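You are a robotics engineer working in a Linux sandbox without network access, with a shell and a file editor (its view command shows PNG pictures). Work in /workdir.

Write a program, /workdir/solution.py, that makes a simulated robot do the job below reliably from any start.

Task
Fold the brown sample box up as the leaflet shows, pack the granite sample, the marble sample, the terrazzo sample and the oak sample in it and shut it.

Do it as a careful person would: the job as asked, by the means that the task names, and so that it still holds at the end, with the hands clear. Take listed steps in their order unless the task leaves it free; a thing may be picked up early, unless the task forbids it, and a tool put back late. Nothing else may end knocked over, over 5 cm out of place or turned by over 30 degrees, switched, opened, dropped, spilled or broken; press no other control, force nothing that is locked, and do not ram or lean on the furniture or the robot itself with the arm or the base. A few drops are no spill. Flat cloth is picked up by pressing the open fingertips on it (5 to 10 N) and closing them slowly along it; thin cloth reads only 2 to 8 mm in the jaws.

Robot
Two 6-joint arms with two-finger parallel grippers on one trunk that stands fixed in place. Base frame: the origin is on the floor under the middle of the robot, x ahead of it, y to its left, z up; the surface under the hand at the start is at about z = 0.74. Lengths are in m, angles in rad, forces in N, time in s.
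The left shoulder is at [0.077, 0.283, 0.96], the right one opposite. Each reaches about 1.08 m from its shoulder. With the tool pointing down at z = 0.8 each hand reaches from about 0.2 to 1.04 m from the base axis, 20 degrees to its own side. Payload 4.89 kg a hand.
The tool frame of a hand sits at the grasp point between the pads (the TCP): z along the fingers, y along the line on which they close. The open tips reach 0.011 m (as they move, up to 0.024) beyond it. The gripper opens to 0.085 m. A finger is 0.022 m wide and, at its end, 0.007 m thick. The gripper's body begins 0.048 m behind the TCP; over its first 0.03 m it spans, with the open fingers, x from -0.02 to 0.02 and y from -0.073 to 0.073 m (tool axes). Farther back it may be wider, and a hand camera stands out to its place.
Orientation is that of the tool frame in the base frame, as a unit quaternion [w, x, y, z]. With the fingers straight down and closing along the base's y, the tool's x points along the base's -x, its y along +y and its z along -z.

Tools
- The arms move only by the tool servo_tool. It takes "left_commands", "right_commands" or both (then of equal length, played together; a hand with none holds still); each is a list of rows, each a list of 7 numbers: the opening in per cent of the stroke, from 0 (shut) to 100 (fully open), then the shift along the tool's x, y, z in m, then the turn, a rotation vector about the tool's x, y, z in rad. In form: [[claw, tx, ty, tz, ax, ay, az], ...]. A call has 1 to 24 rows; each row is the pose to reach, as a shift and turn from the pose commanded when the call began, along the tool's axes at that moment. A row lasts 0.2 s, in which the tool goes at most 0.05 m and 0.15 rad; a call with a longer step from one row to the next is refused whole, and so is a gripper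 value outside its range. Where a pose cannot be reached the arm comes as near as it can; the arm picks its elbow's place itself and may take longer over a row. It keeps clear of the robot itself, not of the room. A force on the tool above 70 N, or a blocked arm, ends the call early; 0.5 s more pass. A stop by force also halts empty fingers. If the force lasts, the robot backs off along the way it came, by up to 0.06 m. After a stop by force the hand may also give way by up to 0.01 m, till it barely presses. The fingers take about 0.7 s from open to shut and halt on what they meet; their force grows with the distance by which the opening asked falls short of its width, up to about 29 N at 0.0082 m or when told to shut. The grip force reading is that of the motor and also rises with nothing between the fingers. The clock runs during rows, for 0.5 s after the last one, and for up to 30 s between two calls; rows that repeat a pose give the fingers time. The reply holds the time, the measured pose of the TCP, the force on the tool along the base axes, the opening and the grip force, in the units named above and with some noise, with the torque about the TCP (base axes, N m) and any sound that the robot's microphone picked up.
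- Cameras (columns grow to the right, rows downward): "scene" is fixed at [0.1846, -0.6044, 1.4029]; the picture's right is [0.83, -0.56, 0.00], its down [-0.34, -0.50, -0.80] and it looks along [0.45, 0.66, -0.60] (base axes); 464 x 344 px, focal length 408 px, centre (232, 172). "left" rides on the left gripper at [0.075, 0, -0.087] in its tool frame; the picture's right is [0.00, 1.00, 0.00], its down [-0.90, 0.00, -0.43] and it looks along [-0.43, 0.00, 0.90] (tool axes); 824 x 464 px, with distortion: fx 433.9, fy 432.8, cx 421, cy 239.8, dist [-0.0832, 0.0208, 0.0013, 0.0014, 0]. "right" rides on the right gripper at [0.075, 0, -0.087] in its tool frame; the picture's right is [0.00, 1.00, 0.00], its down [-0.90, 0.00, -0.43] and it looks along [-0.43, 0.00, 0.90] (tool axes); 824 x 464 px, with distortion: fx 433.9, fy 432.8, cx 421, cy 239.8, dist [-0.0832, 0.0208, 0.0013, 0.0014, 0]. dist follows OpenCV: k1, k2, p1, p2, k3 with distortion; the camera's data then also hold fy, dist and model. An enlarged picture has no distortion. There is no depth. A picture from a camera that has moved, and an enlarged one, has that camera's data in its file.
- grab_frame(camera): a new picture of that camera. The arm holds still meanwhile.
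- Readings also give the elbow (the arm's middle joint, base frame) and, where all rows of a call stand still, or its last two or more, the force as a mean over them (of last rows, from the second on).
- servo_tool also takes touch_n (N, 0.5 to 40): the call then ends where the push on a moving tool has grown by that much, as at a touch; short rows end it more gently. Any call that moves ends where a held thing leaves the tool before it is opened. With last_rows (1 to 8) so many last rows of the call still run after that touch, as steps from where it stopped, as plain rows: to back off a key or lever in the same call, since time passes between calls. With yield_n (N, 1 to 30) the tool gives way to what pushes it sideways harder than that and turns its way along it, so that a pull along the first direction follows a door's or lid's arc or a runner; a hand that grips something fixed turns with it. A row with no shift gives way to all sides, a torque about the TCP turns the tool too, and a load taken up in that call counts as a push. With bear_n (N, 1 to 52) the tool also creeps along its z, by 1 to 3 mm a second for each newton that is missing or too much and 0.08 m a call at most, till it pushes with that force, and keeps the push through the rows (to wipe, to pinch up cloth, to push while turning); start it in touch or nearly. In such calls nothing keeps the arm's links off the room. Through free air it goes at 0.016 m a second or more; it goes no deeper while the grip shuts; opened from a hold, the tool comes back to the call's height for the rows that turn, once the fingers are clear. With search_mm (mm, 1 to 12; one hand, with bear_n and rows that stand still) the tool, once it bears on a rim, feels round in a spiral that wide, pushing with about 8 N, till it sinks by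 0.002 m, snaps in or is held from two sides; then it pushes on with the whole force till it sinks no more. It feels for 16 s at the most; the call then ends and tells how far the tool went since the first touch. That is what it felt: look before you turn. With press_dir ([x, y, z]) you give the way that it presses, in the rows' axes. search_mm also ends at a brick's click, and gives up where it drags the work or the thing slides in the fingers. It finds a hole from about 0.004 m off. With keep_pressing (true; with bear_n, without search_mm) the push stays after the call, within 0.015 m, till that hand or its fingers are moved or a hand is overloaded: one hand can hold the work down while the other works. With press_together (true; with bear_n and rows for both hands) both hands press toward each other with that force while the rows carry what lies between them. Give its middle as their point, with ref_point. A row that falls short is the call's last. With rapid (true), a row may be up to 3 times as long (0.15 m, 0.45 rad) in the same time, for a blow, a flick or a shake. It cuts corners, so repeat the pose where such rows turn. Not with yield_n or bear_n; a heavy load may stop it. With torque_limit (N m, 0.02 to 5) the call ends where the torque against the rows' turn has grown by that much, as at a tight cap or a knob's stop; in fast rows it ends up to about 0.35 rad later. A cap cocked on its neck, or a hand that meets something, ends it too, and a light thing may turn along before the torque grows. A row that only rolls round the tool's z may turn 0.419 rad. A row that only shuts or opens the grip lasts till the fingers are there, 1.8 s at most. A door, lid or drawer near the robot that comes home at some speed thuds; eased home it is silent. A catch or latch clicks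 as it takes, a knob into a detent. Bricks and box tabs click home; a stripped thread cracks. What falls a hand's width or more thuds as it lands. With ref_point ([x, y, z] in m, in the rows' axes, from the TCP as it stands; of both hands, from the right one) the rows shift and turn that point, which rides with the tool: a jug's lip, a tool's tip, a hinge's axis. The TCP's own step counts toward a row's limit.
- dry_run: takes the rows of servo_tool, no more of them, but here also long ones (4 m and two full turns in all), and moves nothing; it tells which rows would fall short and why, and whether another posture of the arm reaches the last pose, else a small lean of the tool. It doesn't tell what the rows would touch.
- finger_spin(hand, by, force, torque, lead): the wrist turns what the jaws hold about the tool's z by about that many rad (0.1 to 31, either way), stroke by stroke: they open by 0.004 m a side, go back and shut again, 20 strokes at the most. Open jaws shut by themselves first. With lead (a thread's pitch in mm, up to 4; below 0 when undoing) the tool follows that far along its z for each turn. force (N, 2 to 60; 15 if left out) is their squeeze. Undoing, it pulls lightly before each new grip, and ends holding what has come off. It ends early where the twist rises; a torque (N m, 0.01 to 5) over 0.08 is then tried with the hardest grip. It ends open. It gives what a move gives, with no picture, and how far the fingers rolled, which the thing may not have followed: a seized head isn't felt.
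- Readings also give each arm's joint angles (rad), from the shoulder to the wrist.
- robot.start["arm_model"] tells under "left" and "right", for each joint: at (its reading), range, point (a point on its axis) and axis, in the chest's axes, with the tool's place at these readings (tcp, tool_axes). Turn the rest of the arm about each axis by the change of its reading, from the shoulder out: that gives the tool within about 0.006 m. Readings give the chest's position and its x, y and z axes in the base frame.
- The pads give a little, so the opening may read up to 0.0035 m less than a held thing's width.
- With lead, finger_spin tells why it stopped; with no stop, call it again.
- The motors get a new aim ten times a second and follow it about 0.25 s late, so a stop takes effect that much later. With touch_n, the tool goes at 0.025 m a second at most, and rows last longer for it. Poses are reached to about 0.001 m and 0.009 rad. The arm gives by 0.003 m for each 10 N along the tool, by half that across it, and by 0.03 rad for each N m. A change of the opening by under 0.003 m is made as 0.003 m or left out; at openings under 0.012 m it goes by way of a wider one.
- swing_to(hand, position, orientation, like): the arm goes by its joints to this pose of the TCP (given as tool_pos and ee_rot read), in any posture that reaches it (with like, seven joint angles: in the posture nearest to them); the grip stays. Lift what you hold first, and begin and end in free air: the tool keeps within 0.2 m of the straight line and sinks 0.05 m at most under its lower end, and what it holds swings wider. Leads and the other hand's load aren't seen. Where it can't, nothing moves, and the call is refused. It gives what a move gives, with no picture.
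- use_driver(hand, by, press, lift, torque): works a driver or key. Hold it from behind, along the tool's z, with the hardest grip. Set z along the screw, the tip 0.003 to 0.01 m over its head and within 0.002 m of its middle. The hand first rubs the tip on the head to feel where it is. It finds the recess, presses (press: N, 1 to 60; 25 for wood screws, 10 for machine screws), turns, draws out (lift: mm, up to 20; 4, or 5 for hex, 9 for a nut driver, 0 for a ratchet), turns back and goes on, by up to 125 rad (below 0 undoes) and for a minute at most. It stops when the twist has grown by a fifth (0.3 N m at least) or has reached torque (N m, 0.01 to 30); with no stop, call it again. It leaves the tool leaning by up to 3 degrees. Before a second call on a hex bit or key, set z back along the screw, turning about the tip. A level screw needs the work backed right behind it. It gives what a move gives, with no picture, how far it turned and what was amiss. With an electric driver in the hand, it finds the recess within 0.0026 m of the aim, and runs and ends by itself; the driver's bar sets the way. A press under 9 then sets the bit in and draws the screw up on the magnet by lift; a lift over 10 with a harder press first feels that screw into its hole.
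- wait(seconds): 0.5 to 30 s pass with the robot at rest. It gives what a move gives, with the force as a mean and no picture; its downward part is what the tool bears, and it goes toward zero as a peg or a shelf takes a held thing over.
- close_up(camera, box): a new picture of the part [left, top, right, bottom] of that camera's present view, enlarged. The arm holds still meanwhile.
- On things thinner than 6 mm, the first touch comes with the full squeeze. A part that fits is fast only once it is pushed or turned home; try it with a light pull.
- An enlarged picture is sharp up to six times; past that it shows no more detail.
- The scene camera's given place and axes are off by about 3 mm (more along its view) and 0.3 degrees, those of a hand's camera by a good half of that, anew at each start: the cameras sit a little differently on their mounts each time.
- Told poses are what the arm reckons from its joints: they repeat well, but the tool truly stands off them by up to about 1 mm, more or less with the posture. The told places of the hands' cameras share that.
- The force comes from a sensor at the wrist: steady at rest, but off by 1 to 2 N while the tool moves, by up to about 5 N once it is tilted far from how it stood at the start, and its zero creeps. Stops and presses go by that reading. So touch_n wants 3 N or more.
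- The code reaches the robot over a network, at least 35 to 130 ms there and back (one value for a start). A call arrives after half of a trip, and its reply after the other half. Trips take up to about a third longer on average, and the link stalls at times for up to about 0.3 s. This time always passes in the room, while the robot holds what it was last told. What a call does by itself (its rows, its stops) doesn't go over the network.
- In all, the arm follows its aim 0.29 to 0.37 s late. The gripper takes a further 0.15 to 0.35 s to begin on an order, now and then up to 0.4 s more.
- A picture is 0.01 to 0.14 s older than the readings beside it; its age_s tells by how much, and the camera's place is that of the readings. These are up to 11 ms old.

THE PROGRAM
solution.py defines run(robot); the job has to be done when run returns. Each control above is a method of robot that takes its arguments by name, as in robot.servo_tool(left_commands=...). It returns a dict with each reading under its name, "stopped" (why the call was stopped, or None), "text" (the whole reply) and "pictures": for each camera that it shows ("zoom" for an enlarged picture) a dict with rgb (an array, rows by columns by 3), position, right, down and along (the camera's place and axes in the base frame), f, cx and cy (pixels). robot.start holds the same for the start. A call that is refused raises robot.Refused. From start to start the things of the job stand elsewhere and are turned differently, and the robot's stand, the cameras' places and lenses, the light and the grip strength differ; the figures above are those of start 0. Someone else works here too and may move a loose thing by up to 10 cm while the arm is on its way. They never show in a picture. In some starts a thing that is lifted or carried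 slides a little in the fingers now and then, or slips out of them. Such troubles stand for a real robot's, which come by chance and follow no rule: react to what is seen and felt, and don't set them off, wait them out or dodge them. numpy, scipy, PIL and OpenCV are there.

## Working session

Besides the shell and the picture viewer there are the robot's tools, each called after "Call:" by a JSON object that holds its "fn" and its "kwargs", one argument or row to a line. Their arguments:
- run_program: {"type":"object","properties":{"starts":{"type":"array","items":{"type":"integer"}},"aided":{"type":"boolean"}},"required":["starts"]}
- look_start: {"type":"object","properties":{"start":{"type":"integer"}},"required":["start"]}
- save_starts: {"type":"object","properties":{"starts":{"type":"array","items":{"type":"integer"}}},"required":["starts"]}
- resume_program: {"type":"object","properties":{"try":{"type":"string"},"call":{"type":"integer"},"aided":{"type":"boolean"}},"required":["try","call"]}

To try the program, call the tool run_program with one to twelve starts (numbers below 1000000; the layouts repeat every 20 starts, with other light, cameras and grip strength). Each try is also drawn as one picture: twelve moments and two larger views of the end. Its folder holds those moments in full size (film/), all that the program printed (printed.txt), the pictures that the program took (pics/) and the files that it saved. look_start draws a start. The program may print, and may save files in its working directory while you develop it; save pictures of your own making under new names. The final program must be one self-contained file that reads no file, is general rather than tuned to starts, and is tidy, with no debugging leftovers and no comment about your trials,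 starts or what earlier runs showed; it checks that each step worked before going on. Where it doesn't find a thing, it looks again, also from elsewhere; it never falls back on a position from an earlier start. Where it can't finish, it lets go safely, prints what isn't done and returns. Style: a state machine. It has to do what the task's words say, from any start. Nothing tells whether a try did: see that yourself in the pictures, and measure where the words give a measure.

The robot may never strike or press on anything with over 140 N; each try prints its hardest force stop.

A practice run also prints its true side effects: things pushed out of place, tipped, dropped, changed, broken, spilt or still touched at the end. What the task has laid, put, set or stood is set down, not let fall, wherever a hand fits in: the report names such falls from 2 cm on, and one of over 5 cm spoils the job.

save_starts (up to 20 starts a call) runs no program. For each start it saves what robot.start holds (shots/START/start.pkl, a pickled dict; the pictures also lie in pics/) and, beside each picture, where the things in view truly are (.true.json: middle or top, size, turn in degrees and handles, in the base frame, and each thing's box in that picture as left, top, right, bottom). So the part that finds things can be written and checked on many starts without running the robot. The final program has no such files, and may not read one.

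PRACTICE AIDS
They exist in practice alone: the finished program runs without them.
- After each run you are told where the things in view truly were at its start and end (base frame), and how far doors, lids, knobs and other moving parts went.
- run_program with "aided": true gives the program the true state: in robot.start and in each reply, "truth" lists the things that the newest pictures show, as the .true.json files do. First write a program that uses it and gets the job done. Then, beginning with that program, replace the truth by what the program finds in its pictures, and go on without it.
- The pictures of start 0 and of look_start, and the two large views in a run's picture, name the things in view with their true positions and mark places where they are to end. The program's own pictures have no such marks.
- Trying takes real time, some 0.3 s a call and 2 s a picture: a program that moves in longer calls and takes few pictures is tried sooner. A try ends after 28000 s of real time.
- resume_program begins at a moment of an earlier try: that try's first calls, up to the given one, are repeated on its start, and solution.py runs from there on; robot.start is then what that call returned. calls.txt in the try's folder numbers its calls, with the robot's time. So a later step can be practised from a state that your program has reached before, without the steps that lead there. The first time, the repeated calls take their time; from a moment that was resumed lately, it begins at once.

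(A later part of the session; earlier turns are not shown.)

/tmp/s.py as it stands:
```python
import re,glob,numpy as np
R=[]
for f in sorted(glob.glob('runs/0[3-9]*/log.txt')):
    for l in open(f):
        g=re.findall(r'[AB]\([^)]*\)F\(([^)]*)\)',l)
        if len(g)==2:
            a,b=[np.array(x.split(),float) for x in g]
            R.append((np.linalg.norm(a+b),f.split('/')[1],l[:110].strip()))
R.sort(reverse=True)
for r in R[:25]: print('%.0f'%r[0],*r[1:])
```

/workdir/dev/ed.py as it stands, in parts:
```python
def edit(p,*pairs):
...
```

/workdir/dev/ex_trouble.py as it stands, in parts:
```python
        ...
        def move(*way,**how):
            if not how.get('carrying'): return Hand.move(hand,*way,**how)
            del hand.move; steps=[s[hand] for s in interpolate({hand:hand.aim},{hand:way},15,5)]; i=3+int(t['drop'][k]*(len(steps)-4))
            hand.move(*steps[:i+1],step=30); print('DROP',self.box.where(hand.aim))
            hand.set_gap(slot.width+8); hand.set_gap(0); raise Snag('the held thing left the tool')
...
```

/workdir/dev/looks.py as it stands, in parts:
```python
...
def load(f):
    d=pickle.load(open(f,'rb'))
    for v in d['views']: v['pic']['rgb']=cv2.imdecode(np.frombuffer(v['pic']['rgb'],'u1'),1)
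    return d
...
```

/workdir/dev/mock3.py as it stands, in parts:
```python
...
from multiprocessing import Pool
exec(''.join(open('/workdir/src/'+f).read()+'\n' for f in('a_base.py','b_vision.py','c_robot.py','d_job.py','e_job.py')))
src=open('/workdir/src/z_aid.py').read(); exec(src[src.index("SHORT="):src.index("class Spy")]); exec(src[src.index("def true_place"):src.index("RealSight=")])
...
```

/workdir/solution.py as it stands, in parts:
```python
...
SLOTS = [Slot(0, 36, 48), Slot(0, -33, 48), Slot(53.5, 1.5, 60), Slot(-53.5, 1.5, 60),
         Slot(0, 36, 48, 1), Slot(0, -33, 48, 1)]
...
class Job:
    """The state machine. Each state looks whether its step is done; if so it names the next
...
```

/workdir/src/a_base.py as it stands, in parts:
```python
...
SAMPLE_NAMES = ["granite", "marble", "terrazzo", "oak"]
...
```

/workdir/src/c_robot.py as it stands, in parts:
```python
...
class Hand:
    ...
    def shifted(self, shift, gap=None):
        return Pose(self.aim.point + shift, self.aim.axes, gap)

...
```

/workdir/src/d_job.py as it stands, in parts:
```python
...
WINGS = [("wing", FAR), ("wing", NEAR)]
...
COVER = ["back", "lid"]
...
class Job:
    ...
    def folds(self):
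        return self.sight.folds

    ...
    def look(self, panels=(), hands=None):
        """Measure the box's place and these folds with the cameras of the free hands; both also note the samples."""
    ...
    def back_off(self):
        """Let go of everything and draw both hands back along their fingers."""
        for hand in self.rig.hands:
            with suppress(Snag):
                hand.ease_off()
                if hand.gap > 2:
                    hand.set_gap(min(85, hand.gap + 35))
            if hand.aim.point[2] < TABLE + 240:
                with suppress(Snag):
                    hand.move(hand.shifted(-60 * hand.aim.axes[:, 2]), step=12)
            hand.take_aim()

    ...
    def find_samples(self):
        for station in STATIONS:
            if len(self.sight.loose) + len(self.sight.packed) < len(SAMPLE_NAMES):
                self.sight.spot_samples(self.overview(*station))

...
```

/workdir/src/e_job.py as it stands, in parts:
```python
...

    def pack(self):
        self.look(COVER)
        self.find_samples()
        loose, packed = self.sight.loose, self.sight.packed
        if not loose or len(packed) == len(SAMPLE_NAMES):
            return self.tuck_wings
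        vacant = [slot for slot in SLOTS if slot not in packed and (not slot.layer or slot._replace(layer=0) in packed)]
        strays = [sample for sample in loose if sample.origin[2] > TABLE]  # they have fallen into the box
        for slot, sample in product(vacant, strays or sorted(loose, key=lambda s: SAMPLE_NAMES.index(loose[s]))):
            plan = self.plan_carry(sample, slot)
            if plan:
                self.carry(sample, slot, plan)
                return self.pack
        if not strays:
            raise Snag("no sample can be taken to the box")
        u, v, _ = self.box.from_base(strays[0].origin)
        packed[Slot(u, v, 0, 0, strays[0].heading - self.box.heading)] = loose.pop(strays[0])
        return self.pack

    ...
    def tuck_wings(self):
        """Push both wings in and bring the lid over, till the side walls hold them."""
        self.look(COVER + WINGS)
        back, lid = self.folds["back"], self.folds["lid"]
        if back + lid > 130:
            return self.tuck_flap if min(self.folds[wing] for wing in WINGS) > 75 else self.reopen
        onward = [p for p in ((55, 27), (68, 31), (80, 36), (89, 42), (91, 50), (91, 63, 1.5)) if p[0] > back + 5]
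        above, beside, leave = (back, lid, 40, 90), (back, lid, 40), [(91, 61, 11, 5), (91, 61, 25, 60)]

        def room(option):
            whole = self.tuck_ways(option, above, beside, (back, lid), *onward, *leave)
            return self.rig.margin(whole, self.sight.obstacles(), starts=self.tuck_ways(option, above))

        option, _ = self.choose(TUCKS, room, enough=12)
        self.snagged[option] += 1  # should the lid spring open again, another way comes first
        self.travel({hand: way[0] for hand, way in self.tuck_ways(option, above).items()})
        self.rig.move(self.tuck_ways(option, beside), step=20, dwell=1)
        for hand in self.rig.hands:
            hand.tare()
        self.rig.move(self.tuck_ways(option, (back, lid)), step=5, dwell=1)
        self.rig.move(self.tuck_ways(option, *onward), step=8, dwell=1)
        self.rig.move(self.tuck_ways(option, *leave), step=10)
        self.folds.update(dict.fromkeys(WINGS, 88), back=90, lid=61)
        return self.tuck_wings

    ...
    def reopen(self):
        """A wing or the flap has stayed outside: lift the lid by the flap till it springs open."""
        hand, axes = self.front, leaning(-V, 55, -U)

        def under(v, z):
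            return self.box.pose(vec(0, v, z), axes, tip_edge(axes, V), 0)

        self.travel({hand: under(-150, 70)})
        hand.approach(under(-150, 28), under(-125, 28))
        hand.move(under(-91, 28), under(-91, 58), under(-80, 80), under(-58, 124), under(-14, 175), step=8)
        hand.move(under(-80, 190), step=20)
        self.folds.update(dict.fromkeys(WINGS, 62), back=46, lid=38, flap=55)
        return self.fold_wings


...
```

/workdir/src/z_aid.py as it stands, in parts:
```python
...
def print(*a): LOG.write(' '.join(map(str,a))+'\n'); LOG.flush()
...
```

View /workdir/dev/mont_064.png

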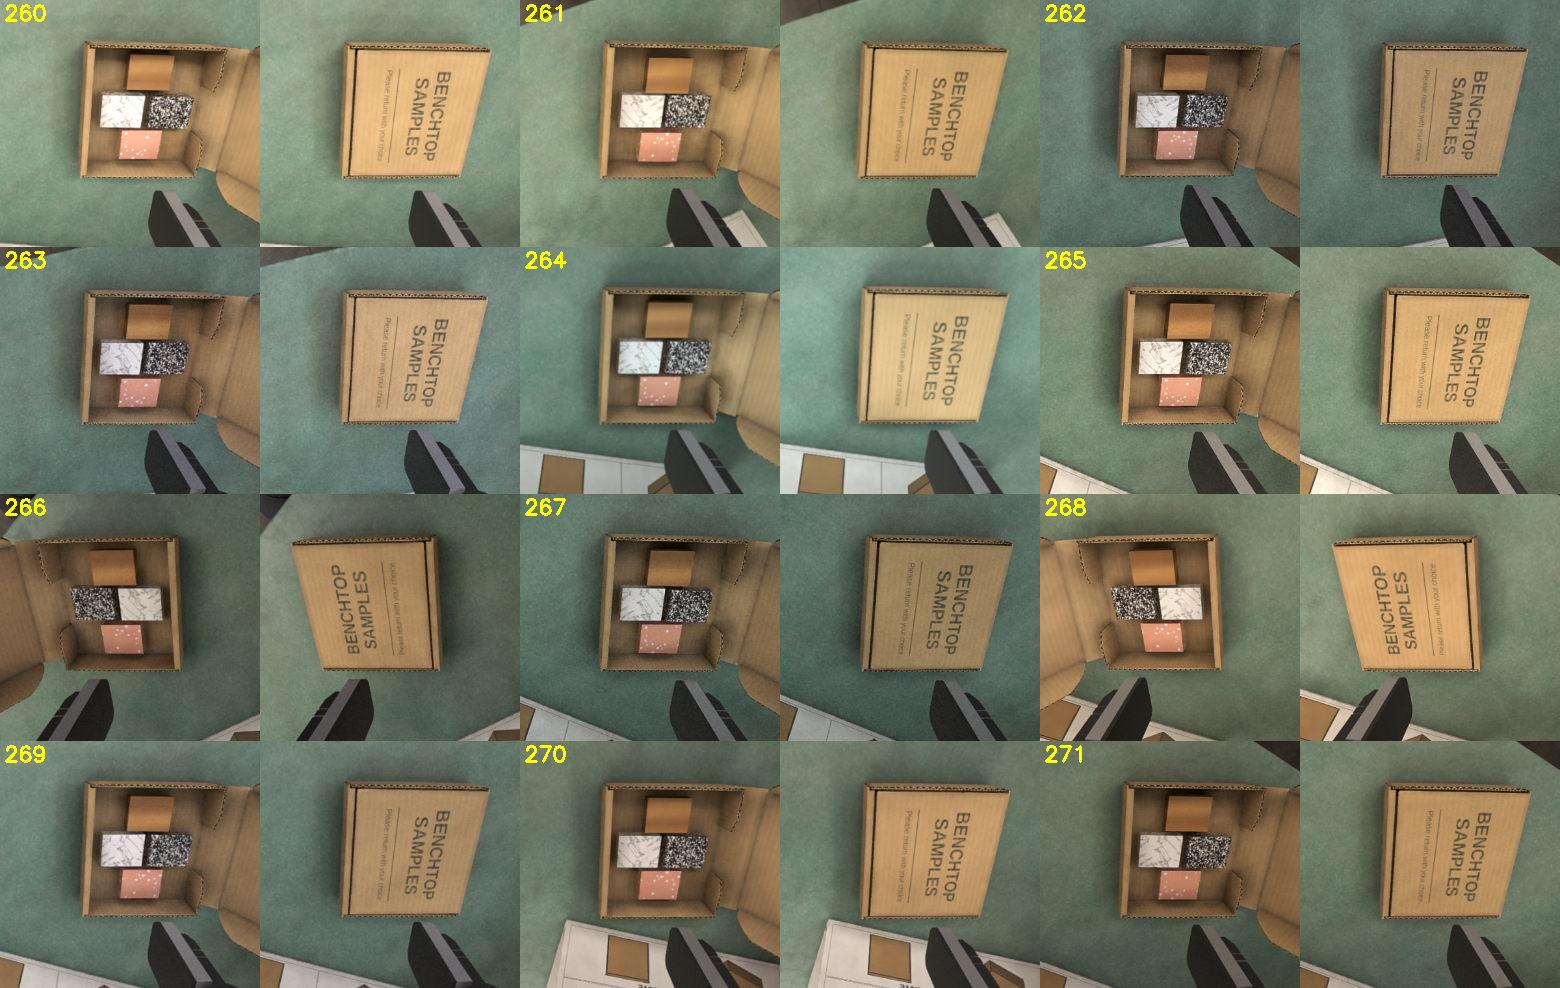

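```bash
cd /workdir; cp -r src src_bak5; grep -n "DROP\|MOVED\|SHOVE\|^[a-z_]*:\|not \|oose" runs/063_start240/log.txt | cut -c1-220 | tail -40; ls runs/063_start240 | tr '\n' ' ' | cut -c1-900; echo; sed -n 1,127p src/z_aid.py | cut -c1-200 | head -70; cat dev/vt.py | cut -c1-220
```

```text
17:SHOVE raise_sides [ 16.8 -62.8   0. ] 21.5
31:raise_sides: the box has been moved
170:SHOVE roll_front [40.  0.  0.] 19.0
184:roll_front: the box has been moved
287:SHOVE fold_flap [-23.3  86.9   0. ] 24.0
295:fold_flap: a limit of the arm's reach was met
332:DROP [ 31.3 329.3  53.2]
336:pack: the held thing left the tool
357:MOVED 732.8335682751349 368.0836094636739
360:pack: the sample is not where it was
374:DROP [118.2  50.   79.6]
378:pack: the held thing left the tool
471:not packed: marble
calls.txt film film.png log.txt look001.pkl look002.pkl look003.pkl look004.pkl look005.pkl look006.pkl look007.pkl look008.pkl look009.pkl look010.pkl look011.pkl look012.pkl look013.pkl look014.pkl look015.pkl look016.pkl look017.pkl look018.pkl look019.pkl look020.pkl look021.pkl look022.pkl look023.pkl look024.pkl look025.pkl look026.pkl look027.pkl look028.pkl look029.pkl look030.pkl look031.pkl look032.pkl look033.pkl look034.pkl look035.pkl look036.pkl look037.pkl look038.pkl look039.pkl look040.pkl look041.pkl look042.pkl look043.pkl look044.pkl look045.pkl look046.pkl look047.pkl look048.pkl look049.pkl look050.pkl look051.pkl look052.pkl look053.pkl look054.pkl look055.pkl look056.pkl look057.pkl look058.pkl look059.pkl look060.pkl look061.pkl look062.pkl look063.pkl look064.pkl look065.pkl look066.pkl look067.pkl look068.pkl pics printed.txt solution.py 



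# ================= development only: truth-fed sight and logging
import json, pickle, builtins, inspect
LOG=open('log.txt','w')
def print(*a): LOG.write(' '.join(map(str,a))+'\n'); LOG.flush()
np.set_printoptions(precision=1,suppress=True,linewidth=200)
SHORT={'right side':'Rs','left side':'Ls','right front ear':'Rfe','left front ear':'Lfe','right back ear':'Rbe','left back ear':'Lbe','front wall':'F','wall top':'T','inner wall':'I','back wall':'B','
BX='brown sample box'
class Spy:
    def __init__(s,r):
        s.r=r; s.start=r.start; s.Refused=r.Refused; s.T={}; s.last={}; s.n=0; s.job=None; s.note(r.start)
        if 'left_tool_pos' not in s.start or 'arm_model' not in s.start:
            s.start={**START0,**s.start,**r.wait(seconds=.5)}
    def note(s,r):
        if 'truth' in r: s.T={t['name']:t for t in r['truth']}; s.last.update(s.T)
    def angles(s): return ' '.join('%s=%.0f'%(k,s.T[BX+' '+n]['now']) for n,k in SHORT.items() if BX+' '+n in s.T and abs(s.T[BX+' '+n]['now'])>=1.5)
    def __getattr__(s,name):
        f=getattr(s.r,name)
        def call(**kw):
            r=f(**kw); s.reply=r; s.n+=1; s.note(r); j=s.job
            if name=='dry_run' and 'short' in r['text']: print('  dry',inspect.stack(0)[3].function,r['text'][:110])
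            if j is not None and name not in('grab_frame','dry_run') and j.sight.box is not None:
                fr=[x for x in inspect.stack(0)[1:8] if x.function not in('move','call','wait')]
                o='%d t%.0f %s'%(s.n,r['t'],'<'.join(x.function for x in fr[:2] if x.function!='run'))
                for k,h in(('A',j.front),('B',j.rear)):
                    p=j.box.from_base(np.array(r[h.name+'_tool_pos'])*1000+Rotation.from_quat(np.roll(r[h.name+'_ee_rot'],-1)).apply([0,0,24]))
                    if p[2]<225:
                        g=r[h.name+'_finger_gap']*1000
                        o+=' %s(%.0f %.0f %.0f)F(%.0f %.0f %.0f)'%(k,*p,*((np.array(r[h.name+'_contact_force'])-h.zero)@j.box.axes))+('g%.1f'%g if g>1 else '')
                b=s.T.get(BX)
                o+=' '+s.angles()+(' |%.0f %.0f'%tuple(j.box.from_base(np.array(b['centre'])*1000)[:2])+(' tilt%s'%b['tilt'] if b['tilt'] else '') if b else '')
                extra=[l for l in r['text'].split('\n') if l and not l.startswith(('t:','left_','right_','chest','left joints','right joints','stops so far')) and 'as much as was asked' not in l]
                print(o+(' !'+str(extra) if extra else ''))
            return r
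        return call
def true_place(T):
    b=T[BX]; C=np.array(b['centre'][:2]); th=np.radians(b['yaw']); num=den=0
    for n in ('lid flap','lid','inner wall','wall top','back wall','front wall'):
        t=T.get(BX+' '+n)
        if t and 'pivot' in t:
            d=np.array(t['pivot'][:2])-C; e=-(d[0]*np.cos(th)+d[1]*np.sin(th)); v=-d[0]*np.sin(th)+d[1]*np.cos(th); num+=e*v; den+=v*v
    if den>0.03: th+=np.clip(num/den,-.009,.009)
    th=np.degrees(th)
    return Place(*C*1000,th,1) if abs(th)<90 else Place(*C*1000,(th+360)%360-180,-1)
def true_folds(T,sense):
    o={}
    for name in CREASES:
        if isinstance(name,tuple): n=('right ' if name[1]*sense>0 else 'left ')+{'wing':'lid wing'}.get(name[0],name[0])
        else: n={'front':'front wall','top':'wall top','inner':'inner wall','back':'back wall','lid':'lid','flap':'lid flap'}[name]
        if BX+' '+n in T: o[name]=T[BX+' '+n]['now']
    return o
LEAF={0:(.268,.812,-.168,.828),1:(.14,.748,-.26,.852),2:(.12,.92,-.308,.968),3:(.22,.84,-.24,.852),4:(.2,.72,-.252,.78),5:(.268,.972,-.16,.94),6:(.28,.892,-.14,.828),7:(.12,.892,-.32,.9),8:(.24,.78,-.
WHERE=[(.505,.07),(.496,.032),(.639,.069),(.555,.065),(.533,-.074),(.66,.067),(.562,.185),(.631,-.108),(.556,.039),(.498,.097),(.533,.113),(.602,-.043),(.617,.083),(.445,-.104),(.559,-.06),(.665,.019)
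RealSight=Sight
def sn(n): return n[0].replace('front ear','fe').replace('back ear','be')[:2]+'NF'[n[1]>0] if isinstance(n,tuple) else n[:2]
class Sight(RealSight):
    k=0
    def take(s,hand):
        v=RealSight.take(s,hand); spy=s.rig.robot; o,=(h for h in s.rig.hands if h is not hand); pic=spy.reply['pictures'][hand.name]
        v.raw=dict(pic={**pic,'rgb':cv2.imencode('.png',pic['rgb'],[cv2.IMWRITE_PNG_COMPRESSION,1])[1].tobytes()},hand=hand.name,pose=tuple(hand.pose),truth=spy.T,arms=np.vstack([placed(gripper_balls(
        return v
    def save(s,kind,views,**kw):
        s.k+=1; b=s.box and (s.box.x,s.box.y,s.box.heading,s.box.sense)
        pickle.dump(dict(kind=kind,views=[v.raw for v in views],box=b,folds=dict(s.folds),by=inspect.stack(0)[3].function,**kw),open('look%03d.pkl'%s.k,'wb'))
    def fit_box(s,*a,**k): q=RealSight.fit_box(s,*a,**k); s.q.append(q); return q
    def tell(s,kind,views,ok,panels=()):
        T={}; [T.update(v.raw['truth']) for v in views]; f={}; o='  see%03d %s%s q%s%s'%(s.k,kind,'' if ok else ' LOST',np.int32(max(s.q,key=sum)*100 if kind=='survey' else s.q[-1]*100),' RELOC' if le
        o+=' box(%.0f %.0f %.1f)'%(s.box.x,s.box.y,s.box.heading)
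        if BX in T:
"""offline test of the vision on look*.pkl"""
import sys,pickle,glob,time,os; sys.path.insert(0,'/workdir/dev'); os.chdir('/workdir')
from multiprocessing import Pool
import looks
exec(''.join(open('/workdir/src/'+f).read()+'\n' for f in('a_base.py','b_vision.py','c_robot.py')))
cv2.setNumThreads(1)
src=open('src/z_aid.py').read(); exec(src[src.index("SHORT="):src.index("class Spy")]); exec(src[src.index("def true_place"):src.index("RealSight=")])
np.set_printoptions(precision=1,suppress=True,linewidth=200)
def sn(n): return n[0].replace('front ear','fe').replace('back ear','be')[:2]+'NF'[n[1]>0] if isinstance(n,tuple) else n[:2]
class R: hands=['left','right']
def mk(s,v):
    p=Pose(*v['pose']); return View(v['pic'],s.cameras[v['hand']],v['arms'] if 'arms' in v else placed(gripper_balls(p.gap),p.axes,p.point))
def draw(v,solids,layer):
    im=np.uint8(np.clip(np.exp(v.light)[...,None]*70+np.dstack([-layer,0*layer,layer]).clip(0)*70,0,255)).copy()
    px,hs=v.hulls(solids)
    for h in hs: cv2.polylines(im,[np.int32(px[h]*16)],True,(0,255,0),1,cv2.LINE_AA,4)
    return im
def truth(d):
    T={}
    for v in d['views']: T.update(v['truth'])
    return T
def err(s,T):
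    if BX not in T: return np.zeros(3),{}
    b=true_place(T); f=true_folds(T,b.sense)
    return np.r_[b.from_base(s.box.origin)[:2],s.box.heading-b.heading],f
def one(run):
    out=[]; s=Sight(R); E=[]
    for f in sorted(glob.glob('runs/%s/look*.pkl'%run)):
        d=looks.load(f); vs=[mk(s,v) for v in d['views']]; T=truth(d); t=time.time(); pn=d.get('panels',[])
        q=[]; fb=Sight.fit_box
        s.fit_box=lambda *a,**k: (q.append(fb(s,*a,**k)),q[-1])[1]
        if d['kind']=='survey': ok=s.find_blank(vs)
        elif d['kind']=='calibrate': ok=s.calibrate(vs)
        elif d['kind']=='follow':
            s.folds={n:d['folds'][n] for n in CREASES}; ok=s.follow(vs,pn)
        else: continue
        e,tf=err(s,T); fe={n:s.folds[n]-tf[n] for n in pn if n in tf}; E.append(e)
        bad=not ok or np.abs(e[:2]).max()>(2.5 if d["kind"]!="survey" else 6) or abs(e[2])>1 or any(abs(x)>5 for n,x in fe.items() if n not in("top","inner")) or len(q)>3
        if bad or VERB: out.append('%s %s %s %s e%s q%s %s %.1fs'%(run[2:],f[-7:-4],d['kind'][0]+str(len(vs)),'' if ok else 'LOST',e,np.int32(q[-1]*100),' '.join('%s=%.0f%+.0f'%(sn(n),tf[n],x) for n,x in fe.items()),time
        if f[-7:-4] in SHOW: cv2.imwrite('/tmp/v%s.png'%f[-7:-4],looks.sheet([draw(v,box_solids(s.box,s.folds),v.card) for v in vs],2,1))
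    E=np.array(E); out.append('%s mean %s sd %s cams %s'%(run,E.mean(0),E.std(0),[c.offset for c in s.cameras.values()] if VERB else ''))
    return '\n'.join(out)
VERB='-v' in sys.argv; SHOW=[a[1:] for a in sys.argv if a.startswith('@')]
if __name__=='__main__':
    with Pool(2) as p:
        for o in p.imap(one,[a for a in sys.argv[1:] if a[0] not in '-@']): print(o)
```

```bash
cd /workdir; sed -n 372,472p runs/063_start240/log.txt | grep -v "^[0-9]" | cut -c1-260; sed -n 70,127p src/z_aid.py | cut -c1-230 | grep -n "spot\|RESUME\|STOP\|MAXSNAG\|def " | head -30; cat > /tmp/a.py <<'E'
import sys,glob; sys.path.insert(0,'/workdir/dev'); import looks,cv2,numpy as np
for f in sorted(glob.glob('/workdir/runs/063_start240/look*.pkl'))[44:]:
    d=looks.load(f); print(f[-7:-4],d['kind'],d['by'],[np.int32(v['pose'][0]).tolist() for v in d['views']])
E
python3 /tmp/a.py | head -24
```

```text
DROP [118.2  50.   79.6]
pack: the held thing left the tool
  see044 look q[97 95] box(542 112 8.5) e[-0.3 -1.3 -0. ] ba=34(-0) li=21(-0)
  spot find_samples: o(809 -258 -23)e(-0 -0 -0) t(727 44 84)e(0 -1 0) packed g
  spot find_samples: o(809 -258 -23)e(-0 -0 -0) t(727 44 84)e(0 -1 0) packed g
  spot find_samples: o(809 -258 -23)e(-0 -0 -0) t(727 44 84)e(0 -1 0) packed g
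  spot find_samples: o(809 -258 -23)e(-0 -0 -0) t(727 44 84)e(0 -1 0) packed g
  spot find_samples: o(809 -258 -23)e(-0 -0 -0) t(727 44 84)e(0 -1 0) packed g
  inspect terrazzo was (727 44 84) (729 44 84) e(2 -1 -0)
  see051 look q[98 97] box(542 112 8.6) e[ 0.  -1.4  0. ] ba=34(+0) li=21(-1)
  spot find_samples: o(809 -258 -23)e(-0 -0 -0) packed gt
  spot find_samples: o(809 -258 -23)e(-0 -0 -0) packed gt
  spot find_samples: o(809 -258 -23)e(-0 -0 -0) packed gt
  spot find_samples: o(809 -258 -23)e(-0 -0 -0) packed gt
  spot find_samples: o(809 -258 -23)e(-0 -0 -0) packed gt
  inspect oak was (809 -258 -23) (812 -259 -23) e(3 -1 0)
  see058 look q[98 96] box(542 112 8.5) e[-0.1 -1.3  0. ] ba=34(-0) li=21(-1)
  spot find_samples: packed gto
  spot find_samples: packed gto
  spot find_samples: packed gto
  spot find_samples: packed gto
  spot find_samples: packed gto
  see064 look q[98 96] box(542 112 8.6) e[ 0.  -1.2  0.1] ba=34(+0) li=21(-0) wiF=63(+1) wiN=62(+0)
  dry room left hand would fall short: row 7 (row 7: the arm would meet the robot's body; short by 0.011 m and 0.0 rad; a
  see065 look q[96 96] box(543 110 8.5) e[ 0.  -1.1 -0. ] ba=91(+0) li=60(-0) wiF=85(-2) wiN=88(+1)
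  spot look: o(688 145 178)e(90 25 -11) packed gto
  see066 look q[97 96] box(543 110 8.5) e[-0.1 -0.9 -0. ] ba=91(+1) li=60(-0) wiF=84(-4) wiN=89(+2) fl=62(+0)
  see067 look q[97 96] box(544 107 8.6) e[ 0.4 -0.9 -0.1] ba=90(+0) li=82(-0) wiF=83 wiN=89(+2) fl=98(+3)
  see068 look q[95 97] box(544 107 8.7) e[ 0.4 -1.  -0. ] ba=90(+0) li=87(-3) fl=89(-1)
not packed: marble
4:    def find_blank(s,views): s.q=[]; s.save('survey',views); return s.tell('survey',views,RealSight.find_blank(s,views))
5:    def calibrate(s,views): s.q=[]; s.save('calibrate',views); return s.tell('calibrate',views,RealSight.calibrate(s,views))
6:    def find_table_edge(s,views): RealSight.find_table_edge(s,views); print('  edge',s.table_edge)
7:    def follow(s,views,panels): s.q=[]; s.save('follow',views,panels=list(panels)); return s.tell(inspect.stack(0)[2].function,views,RealSight.follow(s,views,panels),panels)
8:    def spot_samples(s,views):
10:        if by in('find_samples','take_sample'): s.save('spot',views)
11:        old={(n,round(p.x/12),round(p.y/12)) for p,n in s.loose.items()}; was=dict(s.loose),len(s.packed); RealSight.spot_samples(s,views)
13:            T=s.rig.robot.last; o='  spot %s:'%by
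17:    def inspect(s,view,sample):
21:RESUME=None; STOP=None
22:def run(robot):
24:    if STOP: setattr(job,STOP,lambda: None)
25:    if RESUME:
30:            if RESUME!='raise_sides': S.folds.update(f)
31:            if st==RESUME: break
39:                if RESUME in('tuck_wings','tuck_flap','press_lid','reopen'): S.packed[SLOTS[SAMPLE_NAMES.index(n)]]=n
42:        def survey(): return getattr(job,RESUME)
46:    def back_off():
48:        if cnt[0]>=MAXSNAG: raise Quit
49:    def look(*a,**k):
58:MAXSNAG=4; EXTRA=3
045 spot pack [[420, 238, 1090], [419, -240, 1090]]
046 spot pack [[640, 239, 1060], [640, -239, 1059]]
047 spot pack [[479, 428, 1061], [479, -429, 1060]]
048 spot pack [[740, 368, 1080], [740, -369, 1080]]
049 spot pack [[540, 128, 1070], [539, -130, 1070]]
050 inspect carry [[726, 44, 854]]
051 follow look [[468, 231, 1053], [507, -26, 1053]]
052 spot pack [[419, 240, 1089], [419, -240, 1089]]
053 spot pack [[639, 240, 1060], [639, -241, 1059]]
054 spot pack [[480, 429, 1060], [480, -431, 1059]]
055 spot pack [[739, 369, 1080], [740, -371, 1079]]
056 spot pack [[539, 129, 1069], [540, -131, 1069]]
057 inspect carry [[808, -258, 851]]
058 follow look [[468, 231, 1053], [507, -25, 1053]]
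059 spot pack [[420, 239, 1089], [419, -239, 1089]]
060 spot pack [[639, 240, 1060], [639, -240, 1059]]
061 spot pack [[479, 430, 1060], [478, -429, 1059]]
062 spot pack [[739, 369, 1079], [738, -370, 1078]]
063 spot pack [[539, 129, 1070], [539, -130, 1069]]
064 follow look [[468, 231, 1054], [506, -25, 1054]]
065 follow look [[468, 232, 1054], [507, -25, 1054]]
066 follow look [[469, 230, 1053], [508, -26, 1054]]
067 follow look [[469, 230, 1053], [507, -26, 1053]]
068 follow look [[469, 226, 1053], [507, -29, 1054]]
```

```bash
cd /workdir; export OMP_NUM_THREADS=1 OPENBLAS_NUM_THREADS=1; cat > /tmp/a.py <<'E'
import sys,glob; sys.path.insert(0,'/workdir/dev'); import looks,cv2,numpy as np
ims=[]
for k,i in((58,0),(58,1),(60,0),(63,0),(62,0),(65,0)):
    d=looks.load('/workdir/runs/063_start240/look%03d.pkl'%k); im=cv2.resize(d['views'][i]['pic']['rgb'][...,::-1],(520,293)); cv2.putText(im,'%d/%d'%(k,i),(4,20),0,.7,(0,255,255),2); ims.append(im)
cv2.imwrite('/tmp/a.png',np.vstack([np.hstack(ims[:3]),np.hstack(ims[3:])]))
E
python3 /tmp/a.py
```

```text
(no output)
```

View /tmp/a.png

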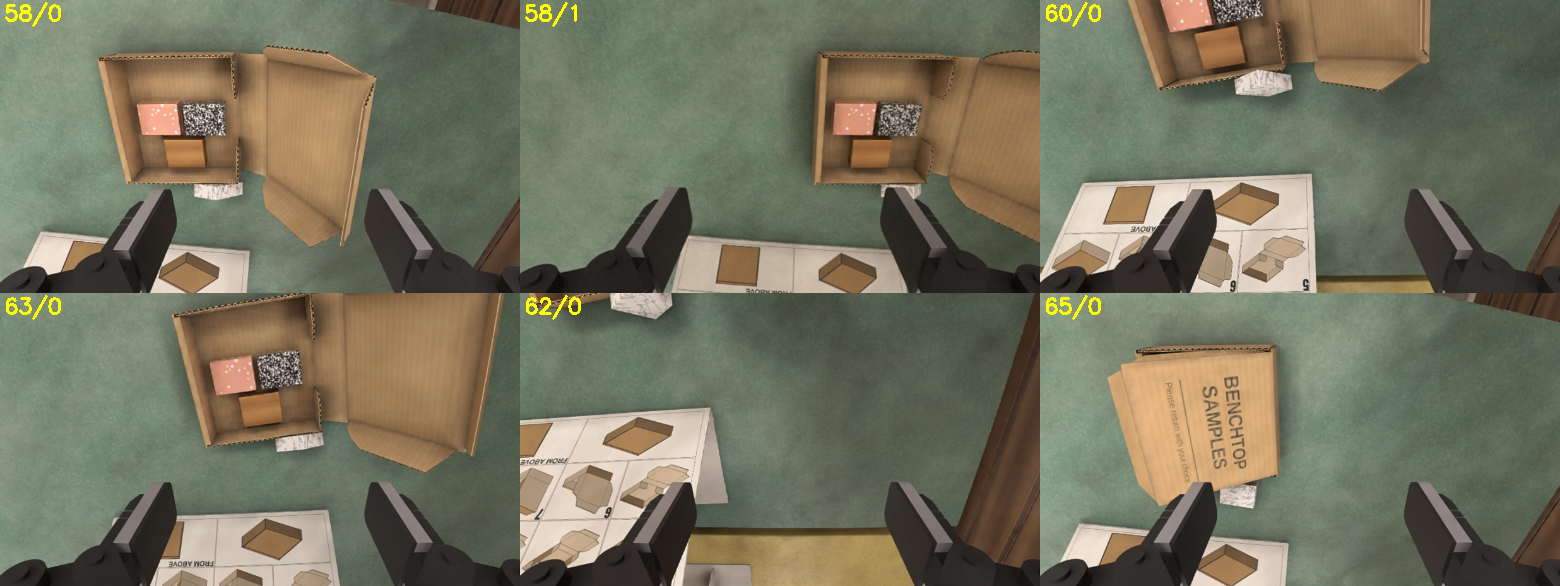

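```bash
cd /workdir; python3 - <<'E'
import sys; sys.path.insert(0,'dev'); from ed import edit
edit('e_job.py',
('''    def pack(self):
        self.look(COVER)
        self.find_samples()
        loose, packed = self.sight.loose, self.sight.packed
        if not loose or len(packed) == len(SAMPLE_NAMES):
            return self.tuck_wings
''','''    def sample_left_out(self):
        return bool(self.sight.loose) and len(self.sight.packed) < len(SAMPLE_NAMES)

    def pack(self):
        self.look(COVER)
        self.find_samples()
        if not self.sample_left_out():
            return self.tuck_wings
        loose, packed = self.sight.loose, self.sight.packed
'''),
('''            return self.tuck_flap if min(self.folds[wing] for wing in WINGS) > 75 else self.reopen
''','''            tucked = min(self.folds[wing] for wing in WINGS) > 75
            return self.tuck_flap if tucked and not self.sample_left_out() else self.reopen
'''),
('"""A wing or the flap has stayed outside:','"""A wing, the flap or a sample has stayed outside:'))
edit('d_job.py',('hand.move(hand.shifted(-60 * hand.aim.axes[:, 2]), step=12)','hand.move(hand.shifted(-60 * hand.aim.axes[:, 2]), step=12, touch=25)'))
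E
sed -n 90,127p src/z_aid.py | cut -c1-260; grep -n "see064" -B2 -A2 runs/063_start240/log.txt | cut -c1-200;  grep -n "see065" -B3 runs/063_start240/log.txt | cut -c1-160
```

```text
RESUME=None; STOP=None
def run(robot):
    spy=Spy(robot); job=Job(spy); spy.job=job
    if STOP: setattr(job,STOP,lambda: None)
    if RESUME:
        for h in job.rig.hands: h.aim=h.aim._replace(gap=0 if h.gap<6 else h.gap)
        for c in('left','right','scene'): spy.grab_frame(camera=c)
        T={**T0,**spy.last}; S=job.sight; S.box=true_place(spy.last)
        for st,f in(('fold_ears',dict.fromkeys(SIDES,78)),('raise_front',dict.fromkeys(EARS,88)),('roll_front',dict(front=44,top=4,inner=21)),('raise_lid',{**dict.fromkeys(SIDES,89),'front':90,'top':86,'inner':94}),('fold_wings',dict(back=42,lid=23)),('fold_fl
            if RESUME!='raise_sides': S.folds.update(f)
            if st==RESUME: break
        S.folds.update(true_folds(spy.last,S.box.sense))
        for c,d in zip(S.cameras.values(),CAMS): c.offset,c.cast,c.gain=np.array(d[0]),np.float32(d[1]),d[2]
        S.leaflet=np.array(LEAFPTS); S.table_edge=TEDGE
        for n in SAMPLE_NAMES:
            t=T.get(n+' sample')
            if t:
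                p=Place(t['centre'][0]*1000,t['centre'][1]*1000,t['yaw']); q=S.box.from_base(p.origin)[:2]
                if RESUME in('tuck_wings','tuck_flap','press_lid','reopen'): S.packed[SLOTS[SAMPLE_NAMES.index(n)]]=n
                elif np.abs(q).max()<90: S.packed[min(SLOTS[:4],key=lambda k:np.hypot(*(q-k[:2])))]=n
                else: S.loose[p]=n
        def survey(): return getattr(job,RESUME)
        job.survey=survey
    bo=job.back_off; cnt=[0]; lk=job.look; seen=Counter()
    class Quit(Exception): pass
    def back_off():
        bo(); cnt[0]+=1
        if cnt[0]>=MAXSNAG: raise Quit
    def look(*a,**k):
        lk(*a,**k); f=inspect.stack(0)[1].function
        if 'hands' not in k and len(a)<2:
            seen[f]+=1
            if seen[f]>{'raise_sides':3,'pack':5}.get(f,2)+EXTRA: raise Quit
    job.back_off=back_off; job.look=look
    try: job.run()
    except Quit: print('QUIT')
    builtins.print('snags',cnt[0],'end t',job.rig.readings['t'],spy.angles())
MAXSNAG=4; EXTRA=3
438-  spot find_samples: packed gto
439-560 t1070 travel<look Lfe=90 Lbe=89 F=89 T=93 I=86 B=34 Lid=22 Fl=62 Rw=62 Lw=62 |0 1
440:  see064 look q[98 96] box(542 112 8.6) e[ 0.  -1.2  0.1] ba=34(+0) li=21(-0) wiF=63(+1) wiN=62(+0)
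441-  dry room left hand would fall short: row 7 (row 7: the arm would meet the robot's body; short by 0.011 m and 0.0 rad; a
442-566 t1077 travel<tuck_wings A(-132 176 222)F(0 -0 -1) B(120 197 215)F(1 -2 -1)g40.0 Rs=90 Ls=90 Lfe=90 Rbe=88 Lbe=89 B=34 Lid=22 Fl=62 Rw=62 Lw=62 |-0 1
447-571 t1092 tuck_wings A(-107 -33 97)F(-0 -0 -1) B(95 -8 103)F(1 1 0)g40.0 Rs=90 Ls=90 Rfe=90 Lfe=90 Rbe=90 T=93 Lid=61 Fl=62 Rw=88 Lw=88 |1 -1 !['stopped in 
448-572 t1094 tuck_wings A(-118 -34 141)F(1 -1 -1) B(106 -7 147)F(0 1 0)g40.0 Rs=90 Ls=90 Rfe=90 Lfe=90 Rbe=90 T=93 Lid=61 Fl=62 Rw=88 Lw=88 |1 -1
449-574 t1097 travel<look Lfe=90 Lbe=90 F=89 T=93 I=86 B=90 Lid=61 Fl=62 Rw=88 Lw=88 |1 -1
450:  see065 look q[96 96] box(543 110 8.5) e[ 0.  -1.1 -0. ] ba=91(+0) li=60(-0) wiF=85(-2) wiN=88(+1)
```

```bash
cd /workdir; export OMP_NUM_THREADS=1 OPENBLAS_NUM_THREADS=1; cat > dev/ex_a.py <<'E'

EXTRA=4
_run=Job.run
def _r(self):
    self.sight.packed={SLOTS[0]:'granite',SLOTS[1]:'terrazzo',SLOTS[2]:'oak'}; self.sight.loose={}; _run(self)
Job.run=_r
E
sed -n 558,562p runs/063_start240/calls.txt; python3 dev/build.py dev resume=tuck_wings run=063_start240 extra=dev/ex_a.py && tail -8 solution.py | cut -c1-150
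```

```text
558 1067.0 s grab_frame
559 1068.0 s dry_run
560 1070.0 s servo_tool
561 1070.2 s grab_frame
562 1070.4 s grab_frame
CAMS=[[[-0.9509727354075093, 1.8670136988624377, 1.0627343030463194, -0.11809990065200085, -0.12233439672874284, 0.008511120523088786, 0.5092115042827
LEAFPTS=[[833, -203, 740], [832, -197, 740], [832, -191, 740], [832, -185, 740], [831, -179, 740], [831, -173, 740], [830, -167, 740], [830, -161, 740

EXTRA=4
_run=Job.run
def _r(self):
    self.sight.packed={SLOTS[0]:'granite',SLOTS[1]:'terrazzo',SLOTS[2]:'oak'}; self.sight.loose={}; _run(self)
Job.run=_r
```

Call:
{"fn": "resume_program", "kwargs": {
  "try": "063_start240",
  "call": 560,
  "aided": true
}}

```text
start 240: the program ran to its end; ended at 1241 s after 99 calls; force stops 0; side effects: none; picture: runs/065_start240/film.png
truly, at the start (base frame, m): brown sample box middle [0.505, 0.07, 0.741], turned 8.0 degrees; granite sample middle [0.524, 0.444, 0.75], turned -103.0 degrees; brown sample box inside top [0.504, 0.071, 0.743], turned 8.0 degrees; marble sample middle [0.788, 0.309, 0.75], turned -105.0 degrees; terrazzo sample middle [0.727, 0.045, 0.75], turned 84.0 degrees; oak sample middle [0.809, -0.258, 0.75], turned -23.0 degrees; brown sample box inner wall middle [0.528, -0.095, 0.741], turned to -0.0 degrees (shut 90.0, open 0.0); brown sample box wall top middle [0.524, -0.068, 0.741], turned to -0.0 degrees (shut 90.0, open 0.0); brown sample box front wall middle [0.52, -0.041, 0.741], turned to -0.0 degrees (shut 90.0, open 0.0); brown sample box right front ear middle [0.635, -0.025, 0.741], turned to -0.0 degrees (shut 90.0, open 0.0); brown sample box left front ear middle [0.406, -0.058, 0.741], turned to -0.0 degrees (shut 90.0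, open 0.0); brown sample box right lid wing middle [0.578, 0.303, 0.741], turned to 0.0 degrees (shut 90.0, open 0.0); brown sample box right back ear middle [0.604, 0.196, 0.741], turned to 0.0 degrees (shut 90.0, open 0.0); brown sample box right side middle [0.62, 0.086, 0.741], turned to 0.0 degrees (shut 90.0, open 0.0); brown sample box left side middle [0.39, 0.053, 0.741], turned to 0.0 degrees (shut 90.0, open 0.0); brown sample box lid middle [0.474, 0.285, 0.741], turned to 0.0 degrees (shut 90.0, open 0.0)
truly, at the end (base frame, m): brown sample box middle [0.544, 0.108, 0.741], turned 9.0 degrees; brown sample box wall top middle [0.556, 0.026, 0.79], turned to 92.6 degrees (shut 90.0, open 0.0); brown sample box left back ear middle [0.468, 0.181, 0.766], turned to 89.6 degrees (shut 90.0, open 0.0); brown sample box left front ear middle [0.494, 0.017, 0.766], turned to 89.6 degrees (shut 90.0, open 0.0); brown sample box lid flap middle [0.555, 0.033, 0.77], turned to 88.8 degrees (shut 90.0, open 0.0); brown sample box lid middle [0.543, 0.114, 0.79], turned to 91.1 degrees (shut 90.0, open 0.0); brown sample box back wall middle [0.531, 0.194, 0.766], turned to 88.9 degrees (shut 90.0, open 0.0); brown sample box front wall middle [0.556, 0.022, 0.766], turned to 89.4 degrees (shut 90.0, open 0.0); brown sample box inner wall middle [0.555, 0.03, 0.766], turned to 86.5 degrees (shut 90.0, open 0.0); brown sample box left lid wing middle [0.456, 0.098, 0.771], turned to 87.8 degrees (shut 90.0, open 0.0); brown sample box left side middle [0.453, 0.095, 0.766], turned to 89.5 degrees (shut 90.0, open 0.0); brown sample box right lid wing middle [0.63, 0.124, 0.771], turned to 87.8 degrees (shut 90.0, open 0.0); brown sample box right side middle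 [0.634, 0.122, 0.766], turned to 89.5 degrees (shut 90.0, open 0.0)
truly, parts that move: brown sample box inner wall turns from 90 (shut) to 0 (open) degrees: -0 at the start, -0 to 122.2 on the way, 86.5 at the end; brown sample box wall top turns from 90 (shut) to 0 (open) degrees: -0 at the start, -0 to 94.6 on the way, 92.6 at the end; brown sample box front wall turns from 90 (shut) to 0 (open) degrees: -0 at the start, -0.2 to 90.7 on the way, 89.4 at the end; brown sample box right front ear turns from 90 (shut) to 0 (open) degrees: -0 at the start, -0.2 to 151.2 on the way, 89.6 at the end; brown sample box left front ear turns from 90 (shut) to 0 (open) degrees: -0 at the start, -0.2 to 151.9 on the way, 89.6 at the end; brown sample box right lid wing turns from 90 (shut) to 0 (open) degrees: 0 at the start, -0.1 to 107.8 on the way, 87.8 at the end; brown sample box right back ear turns from 90 (shut) to 0 (open) degrees: 0 at the start, -0.2 to 151.3 on the way, 90 at the end; brown sample box right side turns from 90 (shut) to 0 (open) degrees: 0 at the start, 0 to 133.9 on the way, 89.5 at the end
snags 0 end t 1240.9 Ls=90 Lfe=90 Lbe=90 F=89 T=93 I=86 B=89 Lid=91 Fl=89 Lw=88
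```

```bash
cd /workdir; grep -v "^[0-9]" runs/065_start240/log.txt | cut -c1-200; grep "reopen\|take_sample\|set_down" runs/065_start240/log.txt | cut -c1-200
```

```text
  see001 look q[96 97] box(542 112 8.5) e[-0.2 -1.3  0. ] ba=34(-0) li=21(-0) wiF=63(+1) wiN=63(+0)
  dry room left hand would fall short: row 7 (row 7: the arm would meet the robot's body; short by 0.009 m and 0.0 rad; a
  see002 look q[95 97] box(543 110 8.6) e[ 0.4 -1.1 -0. ] ba=91(+1) li=60(-0) wiF=86(-2) wiN=90(+2)
  spot look: o(689 144 -1)e(92 24 -10) packed gto
  see003 look q[97 97] box(542 110 8.6) e[ 0.2 -1.   0.1] ba=39(-1) li=26(+1) wiF=63(+0) wiN=63(+1)
  see004 look q[97 96] box(542 110 8.6) e[ 0.2 -0.9  0.1] ba=39(-1) li=25(+0) fl=61(-1)
  see005 look q[97 96] box(542 110 8.6) e[ 0.2 -0.9  0.1] ba=39(-1) li=25(+0)
  inspect oak was (689 144 -1) (689 145 -1) e(92 25 -10)
  see007 look q[97 96] box(542 110 8.6) e[ 0.2 -0.7 -0. ] ba=36(-0) li=25(-0)
  see008 look q[97 96] box(542 110 8.7) e[ 0.4 -0.8  0. ] ba=36(-0) li=25(+0) wiF=63(+1) wiN=62(+0)
  dry room left hand would fall short: row 7 (row 7: the arm would meet the robot's body; short by 0.008 m and 0.0 rad; a
  see009 look q[97 96] box(544 110 8.6) e[ 0.7 -0.8  0.2] ba=91(+1) li=62(-0) wiF=89(+1) wiN=87(-0)
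  see010 look q[96 97] box(544 110 8.7) e[ 0.5 -0.9  0.2] ba=91(+0) li=62(-0) wiF=89(+1) wiN=86(-2) fl=62(+0)
  see011 look q[97 96] box(544 107 8.6) e[-0.2 -0.8  0.1] ba=90(+1) li=83(-0) wiF=88 wiN=86(-2) fl=98(+3)
  see012 look q[97 97] box(544 107 8.5) e[-0.2 -0.7  0. ] ba=89(+0) li=88(-3) fl=89(+0)
22 t1103 travel<reopen A(-0 -154 64)F(0 1 -0) Rs=90 Ls=90 Lfe=90 F=89 T=93 I=86 Lid=60 Fl=62 Rw=88 Lw=88 |-0 1
23 t1107 approach<reopen A(0 -129 22)F(-1 1 -1) Rs=90 Ls=90 Lfe=90 F=89 T=93 I=86 Lid=60 Fl=62 Rw=88 Lw=88 |-0 1
24 t1112 reopen A(-0 -42 141)F(-0 0 -1) Rs=90 Ls=90 Lfe=90 Lbe=90 F=89 T=93 I=86 Lid=25 Fl=61 Lw=62 |-0 1
25 t1114 reopen A(-0 -18 169)F(0 -1 -0) Rs=90 Ls=90 Lfe=90 Lbe=90 F=89 T=93 I=86 Lid=25 Fl=61 Lw=62 |-0 1
26 t1116 reopen A(-1 -84 184)F(0 -1 -0) Rs=90 Ls=90 Lfe=90 F=89 T=93 I=86 Lid=25 Fl=61 Rw=62 Lw=62 |-0 1
44 t1136 travel<take_sample B(150 11 89)F(-0 2 1)g84.8 Rs=90 Rbe=89 Lbe=90 F=89 T=93 I=86 B=40 Lid=25 Rw=62 |-0 1
46 t1137 take_sample<carry B(150 12 28)F(-1 2 1)g78.0 Rs=90 Rfe=90 Rbe=89 Lbe=90 F=89 T=93 I=86 B=40 Lid=25 Rw=62 |-0 1
47 t1139 approach<take_sample B(151 12 -1)F(-1 2 1)g78.0 Rs=90 Rfe=90 Rbe=89 Lbe=90 F=89 T=93 I=86 B=40 Lid=25 Rw=62 |-0 1
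48 t1141 set_gap<take_sample B(151 12 -2)F(0 -0 0)g60.0 Rs=90 Rfe=90 Rbe=89 Lbe=90 F=89 T=93 I=86 B=40 Lid=25 Rw=62 |-0 1
50 t1148 set_down<carry B(-54 1 1)F(0 -0 2)g60.0 Rs=90 Ls=90 Rfe=90 Rbe=89 Lbe=90 F=89 T=93 I=86 B=36 Lw=62 |-0 1
```

```bash
cd /workdir; export OMP_NUM_THREADS=1 OPENBLAS_NUM_THREADS=1; timeout 500 python3 dev/mock3.py 2>&1 | tail -22 | cut -c1-160; python3 dev/build.py final; cp solution.py dev/final_v2.py; diff dev/final_v1.py solution.py; awk 'length>120' solution.py | wc -l; grep -n -i "pickle\|truth\|[^e]open(\|debug\|start [0-9]\|trial run" solution.py
```

```text
fold_flap  big   19:58(lw3-rw3) 
t 639.2000000000115
0 raise_sides ['right', 55] 7
1 raise_sides ['left', 30] 7; travel<raise_sides 1 11 (4)
2 raise_sides ['left', 70] -0; travel<raise_sides 1 49 (-2)
3 raise_sides ['left', 30] 11; travel<raise_sides 1 11 (4)
4 travel<raise_sides 1 49 (-2); hold_tray [-1, 40] 12
5 travel<raise_sides 1 49 (-2)
6 travel<raise_sides 2 49 (-2); hold_tray [-1, 40] 11
7 raise_sides ['left', 30] 6; travel<raise_sides 1 49 (-2)
8 travel<raise_sides 2 45 (-2); hold_tray [-1, 40] 6; hold_tray [-1, 40] 9
9 travel<raise_sides 1 49 (-2); hold_tray [-1, 40] 9
10 raise_sides ['left', 55] 5; travel<raise_sides 1 49 (-2)
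11 travel<raise_sides 1 49 (-2)
12 travel<raise_sides 1 49 (-2); hold_tray [-1, 40] 10
13 raise_sides ['left', 55] 6; tuck_wings [1, 20, 20, 10] 9
14 raise_sides ['right', 30] 16; travel<raise_sides 1 54 (4)
15 travel<raise_sides 1 49 (-2)
16 travel<raise_sides 1 49 (-2)
17 travel<raise_sides 2 49 (-2); hold_tray [-1, 40] 12
18 travel<raise_sides 1 49 (-2)
19 raise_sides ['left', 30] 18; travel<raise_sides 1 11 (4); hold_tray [-1, 30] 12
1011c1011
<                     hand.move(hand.shifted(-60 * hand.aim.axes[:, 2]), step=12)
---
>                     hand.move(hand.shifted(-60 * hand.aim.axes[:, 2]), step=12, touch=25)
1482a1483,1485
>     def sample_left_out(self):
>         return bool(self.sight.loose) and len(self.sight.packed) < len(SAMPLE_NAMES)
> 
1486,1487c1489
<         loose, packed = self.sight.loose, self.sight.packed
<         if not loose or len(packed) == len(SAMPLE_NAMES):
---
>         if not self.sample_left_out():
1488a1491
>         loose, packed = self.sight.loose, self.sight.packed
1576c1579,1580
<             return self.tuck_flap if min(self.folds[wing] for wing in WINGS) > 75 else self.reopen
---
>             tucked = min(self.folds[wing] for wing in WINGS) > 75
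>             return self.tuck_flap if tucked and not self.sample_left_out() else self.reopen
1642c1646
<         """A wing or the flap has stayed outside: lift the lid by the flap till it springs open."""
---
>         """A wing, the flap or a sample has stayed outside: lift the lid by the flap till it springs open."""
0
```

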